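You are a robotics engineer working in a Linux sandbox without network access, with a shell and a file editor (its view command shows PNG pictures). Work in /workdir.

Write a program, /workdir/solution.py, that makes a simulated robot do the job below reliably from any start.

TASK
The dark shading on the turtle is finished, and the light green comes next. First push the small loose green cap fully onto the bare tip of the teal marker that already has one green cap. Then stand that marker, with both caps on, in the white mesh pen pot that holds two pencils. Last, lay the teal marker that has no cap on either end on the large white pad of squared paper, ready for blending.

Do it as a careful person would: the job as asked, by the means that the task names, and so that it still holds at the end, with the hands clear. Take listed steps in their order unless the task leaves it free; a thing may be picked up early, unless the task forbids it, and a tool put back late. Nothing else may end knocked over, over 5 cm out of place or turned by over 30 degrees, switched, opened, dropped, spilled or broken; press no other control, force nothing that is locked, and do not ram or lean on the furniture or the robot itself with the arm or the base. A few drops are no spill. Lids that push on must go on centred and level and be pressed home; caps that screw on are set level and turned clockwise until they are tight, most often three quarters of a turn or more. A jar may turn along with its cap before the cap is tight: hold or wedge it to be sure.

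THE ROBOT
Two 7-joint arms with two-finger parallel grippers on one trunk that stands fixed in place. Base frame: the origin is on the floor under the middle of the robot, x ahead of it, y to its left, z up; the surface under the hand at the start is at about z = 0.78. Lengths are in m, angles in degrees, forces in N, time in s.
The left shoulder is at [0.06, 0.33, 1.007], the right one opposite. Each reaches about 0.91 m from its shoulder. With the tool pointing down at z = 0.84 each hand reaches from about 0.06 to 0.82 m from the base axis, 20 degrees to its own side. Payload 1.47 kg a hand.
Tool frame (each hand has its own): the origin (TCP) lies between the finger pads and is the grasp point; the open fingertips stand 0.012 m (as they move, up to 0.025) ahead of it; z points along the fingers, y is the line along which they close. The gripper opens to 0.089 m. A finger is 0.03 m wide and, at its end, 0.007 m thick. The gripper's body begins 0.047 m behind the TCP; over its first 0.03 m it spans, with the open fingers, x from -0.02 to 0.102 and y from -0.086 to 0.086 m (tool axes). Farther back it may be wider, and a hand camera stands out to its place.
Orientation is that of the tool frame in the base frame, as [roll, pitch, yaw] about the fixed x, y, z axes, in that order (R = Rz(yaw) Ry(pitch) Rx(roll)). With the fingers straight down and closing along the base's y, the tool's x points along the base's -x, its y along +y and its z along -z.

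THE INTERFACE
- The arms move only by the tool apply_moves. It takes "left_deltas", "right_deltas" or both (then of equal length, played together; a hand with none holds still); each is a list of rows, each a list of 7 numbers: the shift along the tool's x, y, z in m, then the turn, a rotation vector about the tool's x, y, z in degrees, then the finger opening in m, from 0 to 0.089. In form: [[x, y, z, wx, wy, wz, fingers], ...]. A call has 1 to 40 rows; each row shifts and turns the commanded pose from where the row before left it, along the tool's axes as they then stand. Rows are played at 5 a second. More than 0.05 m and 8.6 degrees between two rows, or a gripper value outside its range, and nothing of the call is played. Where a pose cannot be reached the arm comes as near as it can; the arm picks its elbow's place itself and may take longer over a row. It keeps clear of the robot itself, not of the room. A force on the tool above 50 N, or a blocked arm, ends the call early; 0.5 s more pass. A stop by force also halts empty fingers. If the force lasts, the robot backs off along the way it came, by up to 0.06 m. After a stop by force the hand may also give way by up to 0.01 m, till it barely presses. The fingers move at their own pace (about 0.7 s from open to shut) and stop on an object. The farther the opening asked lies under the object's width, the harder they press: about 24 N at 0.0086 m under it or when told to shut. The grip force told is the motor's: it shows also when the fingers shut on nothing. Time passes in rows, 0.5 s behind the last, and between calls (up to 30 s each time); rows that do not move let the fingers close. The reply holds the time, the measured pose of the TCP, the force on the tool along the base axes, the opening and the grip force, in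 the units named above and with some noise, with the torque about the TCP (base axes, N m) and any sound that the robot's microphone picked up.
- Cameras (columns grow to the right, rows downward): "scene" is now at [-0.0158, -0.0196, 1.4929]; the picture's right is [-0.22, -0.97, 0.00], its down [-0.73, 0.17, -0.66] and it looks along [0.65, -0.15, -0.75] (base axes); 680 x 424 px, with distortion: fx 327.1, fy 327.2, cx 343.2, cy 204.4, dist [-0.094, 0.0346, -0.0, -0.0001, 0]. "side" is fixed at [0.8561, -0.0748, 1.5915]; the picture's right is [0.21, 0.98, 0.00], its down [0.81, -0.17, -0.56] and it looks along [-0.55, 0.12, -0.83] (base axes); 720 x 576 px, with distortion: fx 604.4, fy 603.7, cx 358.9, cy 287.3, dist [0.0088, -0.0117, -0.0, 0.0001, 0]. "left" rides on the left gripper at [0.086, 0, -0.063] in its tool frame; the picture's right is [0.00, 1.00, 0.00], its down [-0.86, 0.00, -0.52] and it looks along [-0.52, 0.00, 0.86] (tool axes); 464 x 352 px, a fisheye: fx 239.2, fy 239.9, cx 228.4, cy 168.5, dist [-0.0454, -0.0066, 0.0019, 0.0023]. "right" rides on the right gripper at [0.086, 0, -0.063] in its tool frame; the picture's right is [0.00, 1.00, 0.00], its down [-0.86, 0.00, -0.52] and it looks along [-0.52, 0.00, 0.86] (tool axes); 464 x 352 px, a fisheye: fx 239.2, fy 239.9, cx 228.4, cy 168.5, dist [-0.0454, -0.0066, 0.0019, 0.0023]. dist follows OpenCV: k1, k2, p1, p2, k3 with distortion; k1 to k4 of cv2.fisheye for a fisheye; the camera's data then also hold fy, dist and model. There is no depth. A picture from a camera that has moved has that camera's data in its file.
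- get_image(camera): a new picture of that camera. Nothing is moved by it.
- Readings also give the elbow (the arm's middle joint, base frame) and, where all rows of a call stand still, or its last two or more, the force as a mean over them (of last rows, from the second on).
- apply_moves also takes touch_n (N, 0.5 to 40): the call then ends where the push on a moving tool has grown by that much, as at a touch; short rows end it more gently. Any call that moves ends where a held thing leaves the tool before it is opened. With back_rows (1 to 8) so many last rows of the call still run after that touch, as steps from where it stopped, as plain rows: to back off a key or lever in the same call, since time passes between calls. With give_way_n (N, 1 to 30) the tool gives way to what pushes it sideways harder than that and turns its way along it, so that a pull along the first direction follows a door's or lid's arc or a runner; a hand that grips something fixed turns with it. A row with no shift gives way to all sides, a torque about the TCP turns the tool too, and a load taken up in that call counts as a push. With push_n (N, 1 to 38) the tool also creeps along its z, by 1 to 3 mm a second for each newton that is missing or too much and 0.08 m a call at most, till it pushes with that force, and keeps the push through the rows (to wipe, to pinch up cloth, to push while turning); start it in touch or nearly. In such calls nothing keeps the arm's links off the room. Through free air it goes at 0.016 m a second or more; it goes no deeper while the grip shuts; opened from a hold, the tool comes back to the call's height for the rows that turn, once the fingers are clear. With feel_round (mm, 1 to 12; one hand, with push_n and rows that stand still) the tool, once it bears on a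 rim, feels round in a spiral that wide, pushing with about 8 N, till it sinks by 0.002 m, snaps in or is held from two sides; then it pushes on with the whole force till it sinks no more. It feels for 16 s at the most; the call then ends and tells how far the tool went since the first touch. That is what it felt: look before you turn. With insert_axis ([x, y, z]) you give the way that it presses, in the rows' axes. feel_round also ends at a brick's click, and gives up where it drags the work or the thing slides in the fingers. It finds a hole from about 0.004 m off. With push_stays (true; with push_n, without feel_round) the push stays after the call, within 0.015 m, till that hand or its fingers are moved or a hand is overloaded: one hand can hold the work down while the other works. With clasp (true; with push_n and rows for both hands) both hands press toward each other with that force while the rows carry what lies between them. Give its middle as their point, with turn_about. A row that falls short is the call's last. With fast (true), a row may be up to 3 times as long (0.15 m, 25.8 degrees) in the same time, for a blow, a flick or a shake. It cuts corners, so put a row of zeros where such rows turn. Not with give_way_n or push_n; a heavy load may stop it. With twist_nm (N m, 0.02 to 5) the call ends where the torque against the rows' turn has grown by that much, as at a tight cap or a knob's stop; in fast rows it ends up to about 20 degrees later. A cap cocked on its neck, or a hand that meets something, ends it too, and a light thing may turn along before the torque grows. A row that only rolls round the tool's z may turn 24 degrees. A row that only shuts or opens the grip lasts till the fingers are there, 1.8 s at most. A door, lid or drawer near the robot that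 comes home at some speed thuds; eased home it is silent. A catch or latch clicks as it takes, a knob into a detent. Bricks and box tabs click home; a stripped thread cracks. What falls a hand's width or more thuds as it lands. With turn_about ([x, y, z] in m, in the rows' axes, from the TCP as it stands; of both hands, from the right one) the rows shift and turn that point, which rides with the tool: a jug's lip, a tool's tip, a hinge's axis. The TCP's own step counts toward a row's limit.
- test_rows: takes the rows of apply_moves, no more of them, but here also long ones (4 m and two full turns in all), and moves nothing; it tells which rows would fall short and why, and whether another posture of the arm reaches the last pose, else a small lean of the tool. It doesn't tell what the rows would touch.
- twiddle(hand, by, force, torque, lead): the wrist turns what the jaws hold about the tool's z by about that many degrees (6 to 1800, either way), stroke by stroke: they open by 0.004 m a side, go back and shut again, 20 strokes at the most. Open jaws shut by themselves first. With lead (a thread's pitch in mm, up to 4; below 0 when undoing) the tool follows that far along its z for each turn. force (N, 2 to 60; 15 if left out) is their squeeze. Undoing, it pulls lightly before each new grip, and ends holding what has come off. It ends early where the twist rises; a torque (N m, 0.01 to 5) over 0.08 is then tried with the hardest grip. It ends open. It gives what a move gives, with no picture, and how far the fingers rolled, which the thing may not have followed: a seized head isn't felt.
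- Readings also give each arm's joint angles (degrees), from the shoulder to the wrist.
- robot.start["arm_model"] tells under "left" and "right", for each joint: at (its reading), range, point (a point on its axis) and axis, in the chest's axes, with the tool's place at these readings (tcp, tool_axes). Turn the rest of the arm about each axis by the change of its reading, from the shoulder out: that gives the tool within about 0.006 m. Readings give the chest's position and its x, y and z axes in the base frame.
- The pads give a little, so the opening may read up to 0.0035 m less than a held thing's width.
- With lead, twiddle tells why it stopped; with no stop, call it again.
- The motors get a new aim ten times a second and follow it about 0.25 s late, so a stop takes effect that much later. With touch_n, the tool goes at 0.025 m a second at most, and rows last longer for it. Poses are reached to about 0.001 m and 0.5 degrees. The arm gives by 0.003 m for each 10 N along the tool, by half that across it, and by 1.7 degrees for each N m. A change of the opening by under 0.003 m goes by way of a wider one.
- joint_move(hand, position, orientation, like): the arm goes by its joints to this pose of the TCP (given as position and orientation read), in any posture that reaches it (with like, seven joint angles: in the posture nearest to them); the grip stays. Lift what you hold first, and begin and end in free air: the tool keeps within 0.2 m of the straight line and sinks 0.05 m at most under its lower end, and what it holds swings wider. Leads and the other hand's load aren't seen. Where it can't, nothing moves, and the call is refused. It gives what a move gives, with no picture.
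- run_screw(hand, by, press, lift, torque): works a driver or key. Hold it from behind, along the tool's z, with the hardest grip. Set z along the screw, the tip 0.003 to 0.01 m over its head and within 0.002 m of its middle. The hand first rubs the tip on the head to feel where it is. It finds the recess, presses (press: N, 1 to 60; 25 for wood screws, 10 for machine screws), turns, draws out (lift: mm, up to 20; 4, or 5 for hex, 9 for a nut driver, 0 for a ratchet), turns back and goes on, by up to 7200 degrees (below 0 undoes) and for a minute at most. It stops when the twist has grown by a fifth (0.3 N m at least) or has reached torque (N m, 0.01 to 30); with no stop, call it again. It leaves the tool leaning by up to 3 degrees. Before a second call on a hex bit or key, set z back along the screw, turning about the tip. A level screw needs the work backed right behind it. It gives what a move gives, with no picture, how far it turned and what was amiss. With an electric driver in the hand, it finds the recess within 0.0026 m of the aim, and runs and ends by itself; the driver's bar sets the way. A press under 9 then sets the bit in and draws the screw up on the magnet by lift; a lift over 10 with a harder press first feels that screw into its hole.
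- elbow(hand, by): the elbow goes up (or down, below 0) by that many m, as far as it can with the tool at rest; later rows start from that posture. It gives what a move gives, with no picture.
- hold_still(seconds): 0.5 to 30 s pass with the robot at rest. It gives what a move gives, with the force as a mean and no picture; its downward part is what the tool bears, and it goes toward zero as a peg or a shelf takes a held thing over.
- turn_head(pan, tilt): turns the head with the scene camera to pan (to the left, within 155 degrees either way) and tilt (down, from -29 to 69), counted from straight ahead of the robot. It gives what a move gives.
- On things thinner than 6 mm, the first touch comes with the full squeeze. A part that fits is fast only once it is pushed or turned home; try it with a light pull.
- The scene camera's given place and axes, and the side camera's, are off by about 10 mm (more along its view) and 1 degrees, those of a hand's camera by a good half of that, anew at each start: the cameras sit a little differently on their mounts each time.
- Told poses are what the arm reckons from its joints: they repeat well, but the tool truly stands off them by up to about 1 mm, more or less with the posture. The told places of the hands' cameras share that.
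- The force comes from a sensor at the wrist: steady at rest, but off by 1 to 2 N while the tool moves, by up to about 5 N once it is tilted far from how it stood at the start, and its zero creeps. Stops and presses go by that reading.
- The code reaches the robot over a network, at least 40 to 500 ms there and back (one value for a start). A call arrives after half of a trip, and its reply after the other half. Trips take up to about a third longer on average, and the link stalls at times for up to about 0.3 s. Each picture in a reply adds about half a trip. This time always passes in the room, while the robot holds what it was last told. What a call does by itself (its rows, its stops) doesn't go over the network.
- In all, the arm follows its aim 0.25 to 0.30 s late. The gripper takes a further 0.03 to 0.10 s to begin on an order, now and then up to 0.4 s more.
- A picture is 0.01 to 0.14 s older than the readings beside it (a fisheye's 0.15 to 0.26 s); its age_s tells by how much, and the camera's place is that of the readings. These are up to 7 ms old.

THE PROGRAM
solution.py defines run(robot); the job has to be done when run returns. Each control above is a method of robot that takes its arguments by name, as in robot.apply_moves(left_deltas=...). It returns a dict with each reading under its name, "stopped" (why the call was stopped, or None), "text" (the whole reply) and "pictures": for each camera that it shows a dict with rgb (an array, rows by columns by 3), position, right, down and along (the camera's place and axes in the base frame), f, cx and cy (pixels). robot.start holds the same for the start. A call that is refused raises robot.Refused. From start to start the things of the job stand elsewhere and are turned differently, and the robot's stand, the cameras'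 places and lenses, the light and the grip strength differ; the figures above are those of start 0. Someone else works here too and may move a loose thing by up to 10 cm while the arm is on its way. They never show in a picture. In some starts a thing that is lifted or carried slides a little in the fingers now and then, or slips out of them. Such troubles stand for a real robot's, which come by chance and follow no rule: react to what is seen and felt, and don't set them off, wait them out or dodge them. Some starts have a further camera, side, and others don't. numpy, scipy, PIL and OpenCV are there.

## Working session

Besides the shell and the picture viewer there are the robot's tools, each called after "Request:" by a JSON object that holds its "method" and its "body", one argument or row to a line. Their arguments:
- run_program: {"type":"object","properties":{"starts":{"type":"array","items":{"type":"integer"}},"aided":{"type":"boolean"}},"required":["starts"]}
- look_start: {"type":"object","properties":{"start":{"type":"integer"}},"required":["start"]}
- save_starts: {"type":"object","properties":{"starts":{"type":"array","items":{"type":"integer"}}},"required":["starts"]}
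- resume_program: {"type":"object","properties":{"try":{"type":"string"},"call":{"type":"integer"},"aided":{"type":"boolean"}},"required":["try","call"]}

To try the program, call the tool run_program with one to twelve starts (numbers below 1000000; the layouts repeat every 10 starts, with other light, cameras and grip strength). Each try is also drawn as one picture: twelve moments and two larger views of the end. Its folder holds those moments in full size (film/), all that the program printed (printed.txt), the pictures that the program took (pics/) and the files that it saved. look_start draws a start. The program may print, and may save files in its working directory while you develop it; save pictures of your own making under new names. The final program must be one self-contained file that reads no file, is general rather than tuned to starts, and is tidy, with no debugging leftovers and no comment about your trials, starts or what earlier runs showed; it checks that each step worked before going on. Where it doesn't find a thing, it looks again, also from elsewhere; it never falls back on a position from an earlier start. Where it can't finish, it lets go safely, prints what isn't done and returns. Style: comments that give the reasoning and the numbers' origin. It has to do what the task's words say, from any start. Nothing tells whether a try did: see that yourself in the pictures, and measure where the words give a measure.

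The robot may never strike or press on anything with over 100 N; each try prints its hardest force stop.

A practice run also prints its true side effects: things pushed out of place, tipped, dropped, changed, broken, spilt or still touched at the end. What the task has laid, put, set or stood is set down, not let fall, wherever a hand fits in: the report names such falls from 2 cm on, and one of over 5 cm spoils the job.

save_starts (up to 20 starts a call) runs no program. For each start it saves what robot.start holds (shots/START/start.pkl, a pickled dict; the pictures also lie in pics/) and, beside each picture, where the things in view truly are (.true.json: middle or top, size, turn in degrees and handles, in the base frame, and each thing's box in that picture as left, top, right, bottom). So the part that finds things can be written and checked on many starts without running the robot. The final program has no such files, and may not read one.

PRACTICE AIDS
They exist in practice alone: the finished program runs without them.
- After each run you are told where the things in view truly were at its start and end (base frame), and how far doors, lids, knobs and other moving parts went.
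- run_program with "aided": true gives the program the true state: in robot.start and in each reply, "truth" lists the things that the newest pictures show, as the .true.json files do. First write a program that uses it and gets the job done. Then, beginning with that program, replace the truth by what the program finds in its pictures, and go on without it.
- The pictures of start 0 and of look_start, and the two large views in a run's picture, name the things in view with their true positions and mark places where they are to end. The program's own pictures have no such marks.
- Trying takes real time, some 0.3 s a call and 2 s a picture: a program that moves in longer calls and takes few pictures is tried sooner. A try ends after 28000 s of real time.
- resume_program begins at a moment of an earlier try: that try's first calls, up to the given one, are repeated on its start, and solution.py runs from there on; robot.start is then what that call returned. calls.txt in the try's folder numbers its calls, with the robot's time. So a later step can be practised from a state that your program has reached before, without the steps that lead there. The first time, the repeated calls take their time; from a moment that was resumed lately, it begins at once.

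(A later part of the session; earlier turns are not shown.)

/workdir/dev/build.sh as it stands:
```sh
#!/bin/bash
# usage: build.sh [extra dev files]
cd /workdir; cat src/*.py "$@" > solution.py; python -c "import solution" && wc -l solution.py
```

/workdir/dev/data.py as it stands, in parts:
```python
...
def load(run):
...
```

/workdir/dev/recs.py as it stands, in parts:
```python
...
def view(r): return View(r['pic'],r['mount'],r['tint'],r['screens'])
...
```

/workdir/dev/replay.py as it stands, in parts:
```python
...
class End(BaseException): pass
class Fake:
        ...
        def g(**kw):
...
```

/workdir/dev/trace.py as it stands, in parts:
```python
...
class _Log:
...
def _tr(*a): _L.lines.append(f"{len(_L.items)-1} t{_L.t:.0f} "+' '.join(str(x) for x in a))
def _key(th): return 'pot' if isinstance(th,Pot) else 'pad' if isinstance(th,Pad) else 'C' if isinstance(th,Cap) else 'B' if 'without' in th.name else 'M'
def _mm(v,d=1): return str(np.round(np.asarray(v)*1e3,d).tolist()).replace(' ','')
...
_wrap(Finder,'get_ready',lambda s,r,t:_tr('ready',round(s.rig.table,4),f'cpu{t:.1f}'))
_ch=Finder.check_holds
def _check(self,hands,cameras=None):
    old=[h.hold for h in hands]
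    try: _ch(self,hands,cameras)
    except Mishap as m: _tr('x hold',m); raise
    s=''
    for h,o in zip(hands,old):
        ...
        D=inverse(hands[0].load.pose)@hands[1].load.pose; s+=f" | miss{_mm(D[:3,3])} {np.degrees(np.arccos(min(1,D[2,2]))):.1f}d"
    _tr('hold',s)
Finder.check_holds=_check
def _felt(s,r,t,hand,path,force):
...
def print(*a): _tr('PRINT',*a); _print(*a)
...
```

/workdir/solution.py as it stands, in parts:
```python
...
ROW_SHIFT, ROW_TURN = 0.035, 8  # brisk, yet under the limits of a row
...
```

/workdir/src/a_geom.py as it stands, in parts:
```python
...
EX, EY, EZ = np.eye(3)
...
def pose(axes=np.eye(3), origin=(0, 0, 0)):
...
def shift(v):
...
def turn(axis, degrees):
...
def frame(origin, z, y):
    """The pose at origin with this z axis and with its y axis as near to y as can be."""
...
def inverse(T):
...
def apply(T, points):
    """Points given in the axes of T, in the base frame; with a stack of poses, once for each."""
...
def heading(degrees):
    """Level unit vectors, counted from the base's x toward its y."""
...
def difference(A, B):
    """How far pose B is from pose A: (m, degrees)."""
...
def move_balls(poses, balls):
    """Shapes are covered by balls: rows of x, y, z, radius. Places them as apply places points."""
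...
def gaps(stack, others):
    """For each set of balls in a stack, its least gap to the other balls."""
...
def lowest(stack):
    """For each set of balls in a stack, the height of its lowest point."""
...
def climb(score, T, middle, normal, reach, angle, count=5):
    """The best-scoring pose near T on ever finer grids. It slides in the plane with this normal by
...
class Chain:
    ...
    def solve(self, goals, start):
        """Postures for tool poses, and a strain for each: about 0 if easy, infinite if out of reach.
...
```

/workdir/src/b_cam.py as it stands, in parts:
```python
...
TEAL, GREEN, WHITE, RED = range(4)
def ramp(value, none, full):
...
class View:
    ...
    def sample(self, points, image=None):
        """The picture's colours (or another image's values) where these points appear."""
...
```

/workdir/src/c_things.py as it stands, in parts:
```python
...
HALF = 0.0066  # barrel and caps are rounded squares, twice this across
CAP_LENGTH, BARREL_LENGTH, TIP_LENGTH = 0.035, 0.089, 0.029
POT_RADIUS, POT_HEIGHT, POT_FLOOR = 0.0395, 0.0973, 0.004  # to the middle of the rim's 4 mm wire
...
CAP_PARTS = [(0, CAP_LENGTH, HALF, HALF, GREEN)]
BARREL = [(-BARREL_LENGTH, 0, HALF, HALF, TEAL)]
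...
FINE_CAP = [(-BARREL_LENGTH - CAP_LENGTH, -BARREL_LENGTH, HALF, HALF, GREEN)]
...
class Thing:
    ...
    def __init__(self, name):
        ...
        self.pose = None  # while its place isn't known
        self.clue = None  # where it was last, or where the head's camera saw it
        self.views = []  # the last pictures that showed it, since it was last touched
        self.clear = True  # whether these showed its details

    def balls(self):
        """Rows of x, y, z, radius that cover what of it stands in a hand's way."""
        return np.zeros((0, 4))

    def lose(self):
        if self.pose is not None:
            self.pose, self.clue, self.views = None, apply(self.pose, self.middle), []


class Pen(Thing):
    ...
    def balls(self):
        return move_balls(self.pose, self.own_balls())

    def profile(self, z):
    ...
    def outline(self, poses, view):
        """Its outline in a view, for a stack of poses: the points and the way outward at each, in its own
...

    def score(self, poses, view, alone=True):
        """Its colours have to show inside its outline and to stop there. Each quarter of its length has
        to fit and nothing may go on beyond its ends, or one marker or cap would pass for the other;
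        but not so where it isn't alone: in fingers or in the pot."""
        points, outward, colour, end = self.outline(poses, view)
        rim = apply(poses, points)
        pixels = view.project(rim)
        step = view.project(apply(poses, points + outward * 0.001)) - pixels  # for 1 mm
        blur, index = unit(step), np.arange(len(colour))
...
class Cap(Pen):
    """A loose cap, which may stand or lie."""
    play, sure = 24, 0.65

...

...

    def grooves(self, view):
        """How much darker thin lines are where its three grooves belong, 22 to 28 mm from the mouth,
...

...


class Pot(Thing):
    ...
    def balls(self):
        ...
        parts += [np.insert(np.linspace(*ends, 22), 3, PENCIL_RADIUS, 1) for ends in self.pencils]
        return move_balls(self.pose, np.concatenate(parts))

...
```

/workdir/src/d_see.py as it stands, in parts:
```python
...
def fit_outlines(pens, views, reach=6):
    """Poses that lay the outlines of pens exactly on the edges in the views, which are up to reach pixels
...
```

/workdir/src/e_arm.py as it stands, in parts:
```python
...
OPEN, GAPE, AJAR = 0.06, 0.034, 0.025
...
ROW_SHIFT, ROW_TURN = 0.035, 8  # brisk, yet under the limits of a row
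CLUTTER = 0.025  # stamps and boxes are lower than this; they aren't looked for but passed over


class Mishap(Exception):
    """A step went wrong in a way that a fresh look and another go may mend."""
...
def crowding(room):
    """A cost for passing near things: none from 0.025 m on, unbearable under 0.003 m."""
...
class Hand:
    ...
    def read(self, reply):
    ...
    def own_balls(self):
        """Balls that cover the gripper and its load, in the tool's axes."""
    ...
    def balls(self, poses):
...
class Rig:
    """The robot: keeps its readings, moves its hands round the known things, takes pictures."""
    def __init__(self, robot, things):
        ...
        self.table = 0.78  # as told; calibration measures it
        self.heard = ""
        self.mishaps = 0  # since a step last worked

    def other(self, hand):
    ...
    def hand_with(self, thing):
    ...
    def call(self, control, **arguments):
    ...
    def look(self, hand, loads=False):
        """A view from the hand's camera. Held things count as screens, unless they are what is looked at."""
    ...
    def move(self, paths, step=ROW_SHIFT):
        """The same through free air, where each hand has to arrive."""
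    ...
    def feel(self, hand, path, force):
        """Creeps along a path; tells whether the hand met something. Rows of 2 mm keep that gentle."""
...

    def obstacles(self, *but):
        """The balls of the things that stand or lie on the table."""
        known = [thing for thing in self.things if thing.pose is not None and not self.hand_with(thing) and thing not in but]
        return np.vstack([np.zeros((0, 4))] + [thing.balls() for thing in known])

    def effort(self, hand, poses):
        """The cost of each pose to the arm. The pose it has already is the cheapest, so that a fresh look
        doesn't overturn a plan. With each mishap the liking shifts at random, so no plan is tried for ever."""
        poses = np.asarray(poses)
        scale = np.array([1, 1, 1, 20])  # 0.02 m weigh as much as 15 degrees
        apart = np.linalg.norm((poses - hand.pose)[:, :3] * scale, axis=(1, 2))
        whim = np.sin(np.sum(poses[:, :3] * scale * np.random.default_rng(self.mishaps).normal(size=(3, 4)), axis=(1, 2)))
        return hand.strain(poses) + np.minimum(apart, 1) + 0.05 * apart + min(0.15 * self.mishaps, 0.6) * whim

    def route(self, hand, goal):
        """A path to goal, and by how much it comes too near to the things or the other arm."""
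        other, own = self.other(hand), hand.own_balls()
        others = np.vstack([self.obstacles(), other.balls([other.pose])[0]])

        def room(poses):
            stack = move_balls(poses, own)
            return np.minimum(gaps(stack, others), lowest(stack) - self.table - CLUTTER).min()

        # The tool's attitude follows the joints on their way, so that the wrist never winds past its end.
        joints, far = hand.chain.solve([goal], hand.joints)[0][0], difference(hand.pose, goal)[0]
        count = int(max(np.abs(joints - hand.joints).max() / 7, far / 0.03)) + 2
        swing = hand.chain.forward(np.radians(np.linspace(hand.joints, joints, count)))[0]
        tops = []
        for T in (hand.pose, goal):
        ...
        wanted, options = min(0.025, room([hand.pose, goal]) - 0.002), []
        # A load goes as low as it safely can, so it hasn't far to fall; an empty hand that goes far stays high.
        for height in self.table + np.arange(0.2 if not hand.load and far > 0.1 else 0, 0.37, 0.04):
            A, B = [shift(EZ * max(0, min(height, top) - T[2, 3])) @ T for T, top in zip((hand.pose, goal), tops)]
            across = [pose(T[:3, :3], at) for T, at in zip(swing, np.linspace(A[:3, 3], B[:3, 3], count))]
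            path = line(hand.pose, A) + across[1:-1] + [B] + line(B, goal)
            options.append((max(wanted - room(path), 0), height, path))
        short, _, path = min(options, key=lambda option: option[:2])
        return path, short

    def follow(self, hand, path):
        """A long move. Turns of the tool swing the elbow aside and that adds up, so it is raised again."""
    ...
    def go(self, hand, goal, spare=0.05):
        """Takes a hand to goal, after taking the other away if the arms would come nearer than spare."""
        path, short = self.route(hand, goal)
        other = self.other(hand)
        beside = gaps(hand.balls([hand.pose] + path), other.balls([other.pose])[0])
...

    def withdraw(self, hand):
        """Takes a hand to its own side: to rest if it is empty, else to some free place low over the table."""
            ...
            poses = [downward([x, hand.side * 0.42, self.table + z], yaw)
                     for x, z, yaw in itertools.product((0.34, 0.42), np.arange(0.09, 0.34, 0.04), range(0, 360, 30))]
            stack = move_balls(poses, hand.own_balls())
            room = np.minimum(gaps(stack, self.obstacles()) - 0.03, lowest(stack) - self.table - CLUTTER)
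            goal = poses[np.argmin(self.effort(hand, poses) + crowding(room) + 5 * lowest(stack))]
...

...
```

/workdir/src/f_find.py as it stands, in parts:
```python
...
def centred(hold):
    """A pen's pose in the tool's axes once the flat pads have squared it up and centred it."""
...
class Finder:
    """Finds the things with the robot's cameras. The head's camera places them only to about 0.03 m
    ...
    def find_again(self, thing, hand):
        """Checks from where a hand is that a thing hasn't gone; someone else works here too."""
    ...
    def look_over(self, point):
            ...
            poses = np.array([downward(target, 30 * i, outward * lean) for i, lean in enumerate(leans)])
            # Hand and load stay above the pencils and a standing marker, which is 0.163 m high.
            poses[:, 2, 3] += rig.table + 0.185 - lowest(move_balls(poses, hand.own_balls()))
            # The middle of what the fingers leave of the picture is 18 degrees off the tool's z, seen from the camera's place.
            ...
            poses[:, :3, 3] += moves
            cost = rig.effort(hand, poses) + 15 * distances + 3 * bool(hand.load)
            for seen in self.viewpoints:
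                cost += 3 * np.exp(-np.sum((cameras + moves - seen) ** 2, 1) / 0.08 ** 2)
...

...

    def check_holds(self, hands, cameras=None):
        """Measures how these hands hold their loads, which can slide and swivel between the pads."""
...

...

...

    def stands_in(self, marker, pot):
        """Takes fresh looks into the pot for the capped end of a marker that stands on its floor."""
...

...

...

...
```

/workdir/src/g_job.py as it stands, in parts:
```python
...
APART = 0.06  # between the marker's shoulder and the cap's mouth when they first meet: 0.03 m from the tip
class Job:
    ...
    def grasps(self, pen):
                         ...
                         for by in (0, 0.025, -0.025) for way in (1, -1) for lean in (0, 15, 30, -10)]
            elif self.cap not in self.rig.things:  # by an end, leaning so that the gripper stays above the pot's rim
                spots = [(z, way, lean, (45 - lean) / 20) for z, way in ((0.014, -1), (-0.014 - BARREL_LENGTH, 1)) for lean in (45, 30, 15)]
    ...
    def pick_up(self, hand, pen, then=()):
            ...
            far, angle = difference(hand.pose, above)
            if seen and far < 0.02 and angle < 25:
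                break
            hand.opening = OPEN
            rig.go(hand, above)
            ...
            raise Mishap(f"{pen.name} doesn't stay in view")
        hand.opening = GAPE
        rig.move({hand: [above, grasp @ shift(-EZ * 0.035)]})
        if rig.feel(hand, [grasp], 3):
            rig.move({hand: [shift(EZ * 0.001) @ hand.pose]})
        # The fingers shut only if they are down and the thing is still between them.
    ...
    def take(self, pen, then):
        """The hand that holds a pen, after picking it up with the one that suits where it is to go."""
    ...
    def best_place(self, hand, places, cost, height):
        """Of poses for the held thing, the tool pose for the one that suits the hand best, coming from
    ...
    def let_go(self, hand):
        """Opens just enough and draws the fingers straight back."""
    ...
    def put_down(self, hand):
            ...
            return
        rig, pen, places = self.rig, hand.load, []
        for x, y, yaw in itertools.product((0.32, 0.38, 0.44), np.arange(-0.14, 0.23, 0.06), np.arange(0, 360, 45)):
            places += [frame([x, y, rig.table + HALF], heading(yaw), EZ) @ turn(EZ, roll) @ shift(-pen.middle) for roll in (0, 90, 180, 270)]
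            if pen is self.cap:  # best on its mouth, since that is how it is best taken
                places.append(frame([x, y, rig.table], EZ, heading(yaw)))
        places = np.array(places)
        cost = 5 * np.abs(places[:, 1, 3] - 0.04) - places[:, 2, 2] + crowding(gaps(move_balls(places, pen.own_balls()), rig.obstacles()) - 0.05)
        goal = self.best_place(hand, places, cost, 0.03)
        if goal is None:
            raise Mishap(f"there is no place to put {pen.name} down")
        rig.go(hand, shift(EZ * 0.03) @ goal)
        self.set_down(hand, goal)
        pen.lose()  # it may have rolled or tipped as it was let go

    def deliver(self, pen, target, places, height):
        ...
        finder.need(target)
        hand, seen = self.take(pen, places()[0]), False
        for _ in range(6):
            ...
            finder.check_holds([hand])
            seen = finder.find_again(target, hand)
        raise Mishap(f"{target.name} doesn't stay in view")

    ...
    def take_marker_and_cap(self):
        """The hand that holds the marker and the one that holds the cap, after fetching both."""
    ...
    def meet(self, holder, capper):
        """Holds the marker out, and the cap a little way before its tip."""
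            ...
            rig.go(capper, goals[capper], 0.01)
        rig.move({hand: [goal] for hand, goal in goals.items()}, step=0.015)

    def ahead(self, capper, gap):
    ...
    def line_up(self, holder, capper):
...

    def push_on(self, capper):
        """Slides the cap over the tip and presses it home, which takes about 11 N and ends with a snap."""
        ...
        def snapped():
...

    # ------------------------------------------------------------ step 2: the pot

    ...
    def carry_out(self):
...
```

```bash
cd /workdir/dev && cat > t36.py <<'E'
import sys; sys.argv=['x','015']
exec(open('replay.py').read().split('look=S.Rig.look')[0])
L=pickle.load(open('/workdir/runs/015_start15/log.pkl','rb')); F=Fake(L); S._L=S._Log(F)
r0=S.Rig.route
def route(s,hand,goal):
    path,short=r0(s,hand,goal)
    if short>0.001:
        st=S.move_balls(path,hand.own_balls()); o=s.other(hand)
        print(F.i,hand.name,'short',round(short,3),'n',len(path),'q',np.round(hand.joints),np.round(hand.chain.solve([goal],hand.joints)[0][0]))
        for nm,g in(('things',S.gaps(st,s.obstacles())),('other',S.gaps(st,o.balls([o.pose])[0])),('floor',S.lowest(st)-s.table-S.CLUTTER)): print('  ',nm,round(g.min(),3),g.argmin(),np.round(g[[0,-1]],3),np.round(path[g.argmin()][:3,3],3))
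        print('   beside',np.round(S.gaps(hand.balls([hand.pose]+path),o.balls([o.pose])[0])[::6],3))
    if F.i>58: raise End()
    return path,short
S.Rig.route=route
try: S.Job(S._L).carry_out()
except End: pass
E
python t36.py; grep -B2 "didn't get" ../runs/015_start10/trace.txt | cut -c1-200; n=$(grep -m1 "didn't get" ../runs/015_start10/trace.txt | cut -d' ' -f1); python show.py 015_start10 $((n-4)) $((n+2)) | cut -c1-200
```

```text
55 right short 0.017 n 16 q [ 19.  46.   0.  85.  70.  89. 139.] [  8. -30.   4. 129.   1.  81. 113.]
   things -0.0 13 [0.089 0.019] [ 0.387 -0.239  1.047]
   other 0.061 1 [0.063 0.314] [0.509 0.051 0.908]
   floor 0.04 3 [0.04  0.088] [0.489 0.003 0.931]
   beside [0.063 0.12  0.248]
55 right short 0.017 n 18 q [ 19.  46.   0.  85.  70.  89. 139.] [ 23. -32.  -9. 131.  -5.  80.  29.]
   things -0.0 14 [0.089 0.019] [ 0.392 -0.223  1.039]
   other 0.062 1 [0.063 0.299] [0.51  0.054 0.906]
   floor 0.033 5 [0.04  0.088] [ 0.474 -0.031  0.947]
   beside [0.063 0.115 0.197 0.299]
55 right short 0.015 n 40 q [ 19.  46.   0.  85.  70.  89. 139.] [  74.  -54.  -37.  133.  -28.   94. -120.]
   things 0.002 31 [0.105 0.019] [ 0.367 -0.195  1.037]
   other 0.022 2 [0.042 0.31 ] [0.514 0.066 0.944]
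   floor 0.046 17 [0.063 0.088] [ 0.438 -0.069  0.992]
   beside [0.063 0.041 0.075 0.097 0.099 0.16  0.275]
188 t496 withdraw left
189 t499 !!   out of reach, approached as far as the arm can: row 15 (row 15: the arm would meet the other arm; short by 0.006 m and 1.0 degrees)
189 t499 PRINT While capping the marker: the right hand didn't get where it should.
185 pic right
186 apply t488.5 | r n19 p[0.519,-0.0879,0.9893] q[39,9,-12,103,2,69,87] w0.0604 F[0.16,-0.01,-0.33]   
187 pic right
188 apply t495.7 | l n31 p[0.4205,0.42,0.8686] q[-29,-10,15,146,4,45,43] w0.0132 F[-0.36,0.21,-0.27]   
189 apply t499.3 | r n17 p[0.4552,0.3326,1.0055] q[57,41,4,63,-3,46,61] w0.0604 F[0.4,0.2,0.3]   
190 apply t506.8 | r n33 p[0.2989,-0.5801,1.0473] q[51,-75,-49,122,-52,113,-102] w0.0604 F[0.04,-0.18,-0.13]   
```

```bash
cd /workdir && cat > dev/ed.py <<'E'
def sub(path,old,new):
    p='/workdir/src/'+path; s=open(p).read()
    assert s.count(old)==1,(path,s.count(old),old[:60])
    open(p,'w').write(s.replace(old,new))
def between(path,a,b,new):
    p='/workdir/src/'+path; s=open(p).read()
    i=s.index(a); j=s.index(b,i) if b else len(s)
    open(p,'w').write(s[:i]+new+s[j:])
E
cd dev && python - <<'E'
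from ed import *
# ---- things
sub('c_things.py','''        self.clue = None  # where it was last, or where the head's camera saw it
''','''        self.last = None  # its pose before that
        self.clue = None  # where its middle was last, or where the head's camera saw it
''')
sub('c_things.py','''            self.pose, self.clue, self.views = None, apply(self.pose, self.middle), []
''','''            self.pose, self.last, self.clue, self.views = None, self.pose, apply(self.pose, self.middle), []
''')
sub('c_things.py','''        return move_balls(self.pose, self.own_balls())
''','''        return super().balls() if self.pose is None else move_balls(self.pose, self.own_balls())
''')
sub('c_things.py','''    def balls(self):
        ring = heading(np.arange(0, 360, 12)) * POT_RADIUS
''','''    def balls(self):
        """While its place is in doubt, the hands still keep off where it stood."""
        T = self.last if self.pose is None else self.pose
        if T is None:
            return super().balls()
        ring = heading(np.arange(0, 360, 12)) * POT_RADIUS
''')
sub('c_things.py','return move_balls(self.pose, np.concatenate(parts))','return move_balls(T, np.concatenate(parts))')
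sub('c_things.py','''    def grooves(self, view):''','''    def score(self, poses, view, alone=True):
        """Lying against the turtle's shell it loses part of its outline. It makes up for that by being
        green from end to end, for which the shell alone is 6 mm too short."""
        core = (heading(np.arange(0, 360, 90))[:, None] * 0.0045 + np.outer(np.linspace(0.002, CAP_LENGTH - 0.002, 8), EZ)).reshape(-1, 3)
        solid = ramp(view.sample(apply(poses, core), view.colours)[..., GREEN].mean(1), 0.9, 0.97)
        return super().score(poses, view, alone) * (1 + 0.25 * solid * (np.abs(poses[:, 2, 2]) < 0.1) * alone)

    def grooves(self, view):''')
# ---- arm
sub('e_arm.py','''they aren't looked for but passed over
''','''they aren't looked for but passed over
TALL = 0.175  # the pencils, and a marker that stands in the pot, are lower than this
''')
between('e_arm.py','    def obstacles(self, *but):','        # The tool\'s attitude follows','''    def obstacles(self, *but):
        """The balls of the things that stand or lie on the table."""
        return np.vstack([thing.balls() for thing in self.things if not self.hand_with(thing) and thing not in but])

    def unknown(self):
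        """How high things may stand whose places aren't known."""
        return TALL if any(isinstance(thing, Pot) and thing.pose is None for thing in self.things) else CLUTTER

    def effort(self, hand, poses):
        """The cost of each pose to the arm. The pose it has already is the cheapest, so that a fresh look
        doesn't overturn a plan. With each mishap the liking shifts at random, so no plan is tried for ever."""
        poses = np.asarray(poses)
        joints, strain = hand.chain.solve(poses, hand.joints)
        scale = np.array([1, 1, 1, 20])  # 0.02 m weigh as much as 15 degrees
        apart = np.linalg.norm((poses - hand.pose)[:, :3] * scale, axis=(1, 2))
        whim = np.sin(np.sum(poses[:, :3] * scale * np.random.default_rng(self.mishaps).normal(size=(3, 4)), axis=(1, 2)))
        return strain + np.minimum(apart, 1) + np.abs(joints - hand.joints).max(1) / 300 + min(0.15 * self.mishaps, 0.6) * whim

    def route(self, hand, goal):
        """A path to goal, and how tight it is: 0 with all the room wanted, 1 within 6 mm of something."""
        other, own = self.other(hand), hand.own_balls()
        others = np.vstack([self.obstacles(), other.balls([other.pose])[0]])

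        def room(poses):
            stack = move_balls(poses, own)
            return np.minimum(gaps(stack, others), lowest(stack) - self.table - CLUTTER).min()

''')
between('e_arm.py','        # A load goes as low as it safely can','            A, B = [shift','''        # A load goes as low as it safely can, so it hasn't far to fall; an empty hand that goes far stays high.
        hang = max(T[2, 3] - lowest(move_balls(T, own)) for T in (hand.pose, goal))
        least = hang + (self.unknown() if hand.load else TALL) if far > 0.1 else 0
        for height in self.table + np.arange(min(least, 0.38), 0.39, 0.04):
''')
sub('e_arm.py','''        return path, short
''','''        return path, short / max(wanted - 0.006, 0.002)
''')
between('e_arm.py','        path, short = self.route(hand, goal)\n        other','    def withdraw','''        path, tight = self.route(hand, goal)
        other = self.other(hand)
        beside = gaps(hand.balls([hand.pose] + path), other.balls([other.pose])[0])
        if beside.min() < min(spare, beside[0] - 0.003) or tight > (1 if other.load else 0.2):
            self.withdraw(other)
            path, tight = self.route(hand, goal)
        if tight > 1:
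            raise Mishap(f"there is no clear way for the {hand.name} hand")
        self.follow(hand, path)

''')
sub('e_arm.py','np.arange(0.09, 0.34, 0.04), range(0, 360, 30))]','np.arange(0.09, 0.4, 0.04), range(0, 360, 30))]')
sub('e_arm.py','gaps(stack, self.obstacles()) - 0.03, lowest(stack) - self.table - CLUTTER)','gaps(stack, self.obstacles()) - 0.03, lowest(stack) - self.table - self.unknown())')
# ---- finder
sub('f_find.py','''            # Hand and load stay above the pencils and a standing marker, which is 0.163 m high.
            poses[:, 2, 3] += rig.table + 0.185 - lowest(''','''            poses[:, 2, 3] += rig.table + TALL + 0.01 - lowest(''')
sub('f_find.py','''            cost = rig.effort(hand, poses) + 15 * distances + 3 * bool(hand.load)
''','''            # A hand with a load had better keep still, but on its own side it would be in the other's way.
            in_the_way = bool(rig.other(hand).load) and target[1] * hand.side < -0.2
            cost = rig.effort(hand, poses) + 15 * distances + 3 * bool(hand.load) + 20 * in_the_way
''')
between('f_find.py','    def check_holds(','    def stands_in(','''    def measure_holds(self, hands, cameras=None):
        """Measures how these hands hold their loads, which can slide and swivel between the pads.
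        Tells whether the pictures showed that."""
        views = [self.rig.look(hand, loads=True) for hand in cameras or hands]
        pads = [hand.pose @ shift(EZ * 0.015) for hand in hands]
        play = [0.003, 0.0007, 0.003, 0.005, 0.06, 0.005]

        def score(pen, poses):
            """Seen end on, a barrel is dark or grey with gloss, so the better view counts most."""
            scores = [pen.score(poses, view, alone=False) for view in views]
            return 0.7 * np.max(scores, 0) + 0.3 * np.mean(scores, 0)

        # The usual slides of a few mm and degrees are within the fit's reach; larger ones are searched for.
        best, holds = 0.2, None
        for search in (False, True):
            for hand, axes in zip(hands, pads):
                pen = hand.load
                pen.pose = hand.pose @ centred(hand.hold)
                if search:
                    pivot = apply(inverse(pen.pose), axes[:3, 3])
                    pen.pose = climb(functools.partial(score, pen), pen.pose, pivot, axes[:3, 1], 0.016, 30, 13)[1]
            poses = fit_outlines([(hand.load, axes, play) for hand, axes in zip(hands, pads)], views, 8 if search else 25)
            fit = min(score(hand.load, T[None])[0] for hand, T in zip(hands, poses))
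            if fit > best + 0.05:
                best, holds = fit, [inverse(hand.pose) @ T for hand, T in zip(hands, poses)]
            if best > 0.5:
                break
        for hand, hold in zip(hands, holds or [hand.hold for hand in hands]):
            hand.load.pose, hand.hold = hand.pose @ hold, hold
        return holds is not None

    def check_holds(self, hands):
        if not self.measure_holds(hands):
            raise Mishap("the pictures don't show how the fingers hold their load")

''')
# ---- job
sub('g_job.py','''            if seen and far < 0.02 and angle < 25:
                break
''','''            if seen and far < 0.02:
                break
''')
sub('g_job.py','''        hand.opening = GAPE
        rig.move({hand: [above, grasp''','''        hand.opening = GAPE
        if angle > 25:
            rig.go(hand, above)
        rig.move({hand: [above, grasp''')
between('g_job.py','        rig, pen, places = self.rig, hand.load, []','        goal = self.best_place(hand, places, cost, 0.03)','''        rig, pen, places = self.rig, hand.load, []
        self.finder.measure_holds([hand])
        for x, y, yaw in itertools.product((0.32, 0.38, 0.44), np.arange(-0.14, 0.23, 0.06), np.arange(0, 360, 45)):
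            # A marker that is held by an end has to slant, or the gripper would meet the table.
            for roll, slant in itertools.product((0, 90, 180, 270), (0, 0.22, -0.22)):
                middle = [x, y, rig.table + HALF + abs(slant) * np.ptp(pen.ends) / 2]
                places.append(frame(middle, heading(yaw) + EZ * slant, EZ) @ turn(EZ, roll) @ shift(-pen.middle))
            if pen is self.cap:  # best on its mouth, since that is how it is best taken
                places.append(frame([x, y, rig.table], EZ, heading(yaw)))
        places = np.array(places)
        rise = np.abs(places[:, 2, 2])
        cost = 5 * np.abs(places[:, 1, 3] - 0.04) + np.where(rise > 0.9, -1, 30 * rise)
        cost += crowding(gaps(move_balls(places, pen.own_balls()), rig.obstacles()) - 0.05)
''')
sub('g_job.py','hand, seen = self.take(pen, places()[0]), False','hand, seen, missed_at = self.take(pen, places()[0]), False, np.inf')
sub('g_job.py','''            seen = finder.find_again(target, hand)
''','''            # A target that was missed from here, and then found unmoved, just doesn't show to this camera.
            seen = np.linalg.norm(target.pose[:3, 3] - missed_at) < 0.005 or finder.find_again(target, hand)
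            if not seen:
                missed_at = target.last[:3, 3]
''')
sub('g_job.py','''        rig.move({hand: [goal] for hand, goal in goals.items()}, step=0.015)
''','''        if any(difference(hand.pose, goal)[0] > 0.04 for hand, goal in goals.items()):
            raise Mishap("the hands are in each other's way")
        rig.move({hand: [goal] for hand, goal in goals.items()}, step=0.015)
''')
between('g_job.py','    def push_on(self, capper):','    # ------------------------------------------------------------ step 2','''    def snapped(self):
        """Whether the cap is home: it snaps as it takes, and pops if it comes off again."""
        return self.rig.heard.rfind("snap") > self.rig.heard.rfind("pop")

    def push_on(self, capper):
        """Slides the cap over the tip and presses it home, which takes about 11 N."""
        rig = self.rig
        rig.feel(capper, [self.ahead(capper, TIP_LENGTH), self.ahead(capper, -0.004)], 3)  # the arms give a little
        gap = self.gap()
        # A cap that is 1.5 mm or more off catches on the cone behind the tip; feeling round finds the way on.
        for force in (14, 20):
            if gap < 0.02 and not self.snapped():
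                rig.call("apply_moves", **{capper.name + "_deltas": [[0] * 7] * 2},
                         push_n=force, feel_round=3, insert_axis=(-capper.hold[:3, 2]).tolist())
        if not self.snapped():
            rig.move({capper: [self.ahead(capper, TIP_LENGTH), self.ahead(capper, APART)]}, step=0.005)
            if abs(gap - TIP_LENGTH) < 0.004:  # the tip met the cap's closed end
                capper.hold = capper.hold @ shift(EZ * CAP_LENGTH) @ turn(EY, 180)
            raise Mishap("the cap didn't snap on")

    def cap_marker(self):
        rig = self.rig
        if not self.snapped():
            holder, capper = self.take_marker_and_cap()
            self.meet(holder, capper)
            self.line_up(holder, capper)
            self.push_on(capper)
        # From now on they are one thing, which stays with the hand that has the cap.
        self.marker.parts = FINE_CAP + BARREL + CAP_PARTS
        rig.things = [thing for thing in rig.things if thing is not self.cap]
        holder, capper = rig.hand_with(self.marker), rig.hand_with(self.cap)
        if capper:
            capper.load = self.marker
            if holder:
                self.let_go(holder)
            self.finder.measure_holds([capper], rig.hands)

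''')
sub('g_job.py','elif self.cap not in self.rig.things:  #','elif self.snapped():  #')
sub('e_arm.py','''        self.heard = ""
''','''        self.heard = ""  # all sounds so far
''')
s=open('trace.py').read()
s=s.replace('_ch=Finder.check_holds','_ch=Finder.measure_holds').replace('Finder.check_holds=_check','Finder.measure_holds=_check').replace('''    try: _ch(self,hands,cameras)
    except Mishap as m: _tr('x hold',m); raise
''','''    ok=_ch(self,hands,cameras)
    if not ok: _tr('x hold'); return ok
''').replace("    _tr('hold',s)\n","    _tr('hold',s); return ok\n")
open('trace.py','w').write(s)
E
cd .. && dev/build.sh dev/trace.py && cd dev && OMP_NUM_THREADS=1 OPENBLAS_NUM_THREADS=1 python -W ignore t31.py | cut -c1-330
```

```text
1764 solution.py
shell 85 [(0.63, 'start19', 25, 'L', '[556.0,-8.0]'), (0.63, 'start19', 25, 'L', '[555.0,-6.0]'), (0.61, 'start19', 25, 'L', '[557.0,-9.0]'), (0.59, 'start17', 74, 'S', '[522.0,-41.0]'), (0.58, 'start14', 41, 'S', '[673.0,-17.0]'), (0.58, 'start15', 88, 'S', '[538.0,-124.0]')]
pad 0 []
other 109 [(0.65, 'start15', 69, 'L', '[417.0,-297.0]'), (0.59, 'start17', 69, 'L', '[495.0,-396.0]'), (0.57, 'start19', 67, 'L', '[264.0,-69.0]'), (0.55, 'start3', 68, 'L', '[558.0,-189.0]'), (0.55, 'start10', 262, 'L', '[588.0,-403.0]'), (0.55, 'start18', 135, 'L', '[535.0,-176.0]')]
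marker 39 [(0.72, 'start17', 24, 'L', '[559.0,225.0]'), (0.72, 'start17', 24, 'L', '[559.0,225.0]'), (0.72, 'start19', 25, 'L', '[560.0,224.0]'), (0.71, 'start10', 26, 'L', '[558.0,224.0]'), (0.71, 'start16', 27, 'L', '[608.0,273.0]'), (0.7, 'start10', 26, 'L', '[558.0,224.0]')]
{46: 0.75, 58: 0.75, 60: 0.73, 72: 0.73, 107: 0.75, 116: 0.73, 119: 0.73, 133: 0.76, 174: 0.74, 185: 0.75, 187: 0.75, 201: 0.75, 206: 0.75, 208: 0.74, 210: 0.73, 212: 0.72}
```

```bash
cd /workdir && sed -i 's/play, sure = 24, 0.65/play, sure = 24, 0.68/' src/c_things.py && python - <<'E'
import pickle,glob,numpy as np,os
for d in sorted(glob.glob('runs/01[1-5]_*')):
    if not os.path.exists(d+'/log.pkl'): continue
    L=pickle.load(open(d+'/log.pkl','rb')); first={}; closed=0; out=[]
    for i,(n,kw,r) in enumerate(L):
        for t in r.get('truth') or []:
            if 'centre' in t and t['name']!='pencil':
                c=np.array(t['centre']); c0=first.setdefault(t['name'],c)
                if np.linalg.norm(c-c0)>0.004 and abs(c[2]-c0[2])<0.003 and t['name'] not in [o[0] for o in out]: out.append((t['name'],i,np.round((c-c0)[:2],3).tolist()))
    if out: print(d[5:],out)
E
cat > dev/faults.py <<'E'

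# development only: forced drops and shifted beliefs, chosen by the start's readings
_FAULT={}
def _plan(robot):
    seed=int(abs(sum(robot.start['left_position'])+sum(robot.start['right_position'])*7)*1e4)
    return np.random.default_rng(seed+_SALT)
_move=Rig.move
def _drop_move(self,paths,step=ROW_SHIFT):
    for hand,path in paths.items():
        if hand.load and len(path)>4:
            k=_key(hand.load)+('2' if 'snap' in self.heard and _key(hand.load)=='M' else '')
            if _FAULT.get('drop')==k:
                _FAULT['drop']=None; n=max(1,int(len(path)*_FAULT['at'])); _move(self,{hand:path[:n]},step)
                _tr('PRINT FAULT drop',k,_mm(hand.load.pose[:3,3],0))
                self.robot.apply_moves(**{hand.name+'_deltas':[[0]*6+[0.03]]*3})
                return _move(self,{hand:path[n-1:]},step)
    return _move(self,paths,step)
Rig.move=_drop_move
def _shifted(th):
    if _FAULT.get('shift')==_key(th) and th.pose is not None:
        _FAULT['shift']=None; d=heading(_FAULT['dir'])*_FAULT['far']; th.pose=shift(d)@th.pose; th.views=[]; _tr('PRINT FAULT shift',_key(th),_mm(d,0))
_pu=Job.pick_up
def _pick(self,hand,pen,then=()): _shifted(pen); return _pu(self,hand,pen,then)
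Job.pick_up=_pick
_tk=Job.take
def _take(self,pen,then):
    h=_tk(self,pen,then); _shifted(self.pot if pen is self.marker else self.pad); return h
Job.take=_take
_run2=run
def run(robot):
    g=_plan(robot); _FAULT.update(drop=g.choice(_DROPS),at=g.uniform(0.1,0.9),shift=g.choice(_SHIFTS),dir=g.uniform(0,360),far=g.uniform(0.02,0.1))
    _run2(robot)
E
cat > dev/f1.py <<'E'
_SALT=0; _DROPS=['C','M','M2','M2','B']; _SHIFTS=['C','M','B','pad','pot']
E
dev/build.sh dev/trace.py dev/faults.py dev/f1.py; cp solution.py dev/sol_016.py
```

```text
011_start6 [('white card panel', 37, [0.0, -0.006])]
012_start10 [('dark green fine tip cap', 144, [-0.161, -0.283]), ('dark green brush tip cap', 149, [0.022, 0.178]), ('dark green marker', 212, [-0.181, -0.092])]
015_start10 [('dark green fine tip cap', 194, [-0.158, -0.283])]
015_start14 [('pen pot', 201, [0.004, 0.002]), ('dark green marker', 260, [-0.393, -0.137]), ('dark green fine tip cap', 260, [-0.384, -0.127])]
015_start18 [('dark green marker', 66, [-0.419, -0.198]), ('dark green fine tip cap', 66, [-0.28, -0.242]), ('dark green brush tip cap', 72, [-0.198, 0.118])]
1797 solution.py
```

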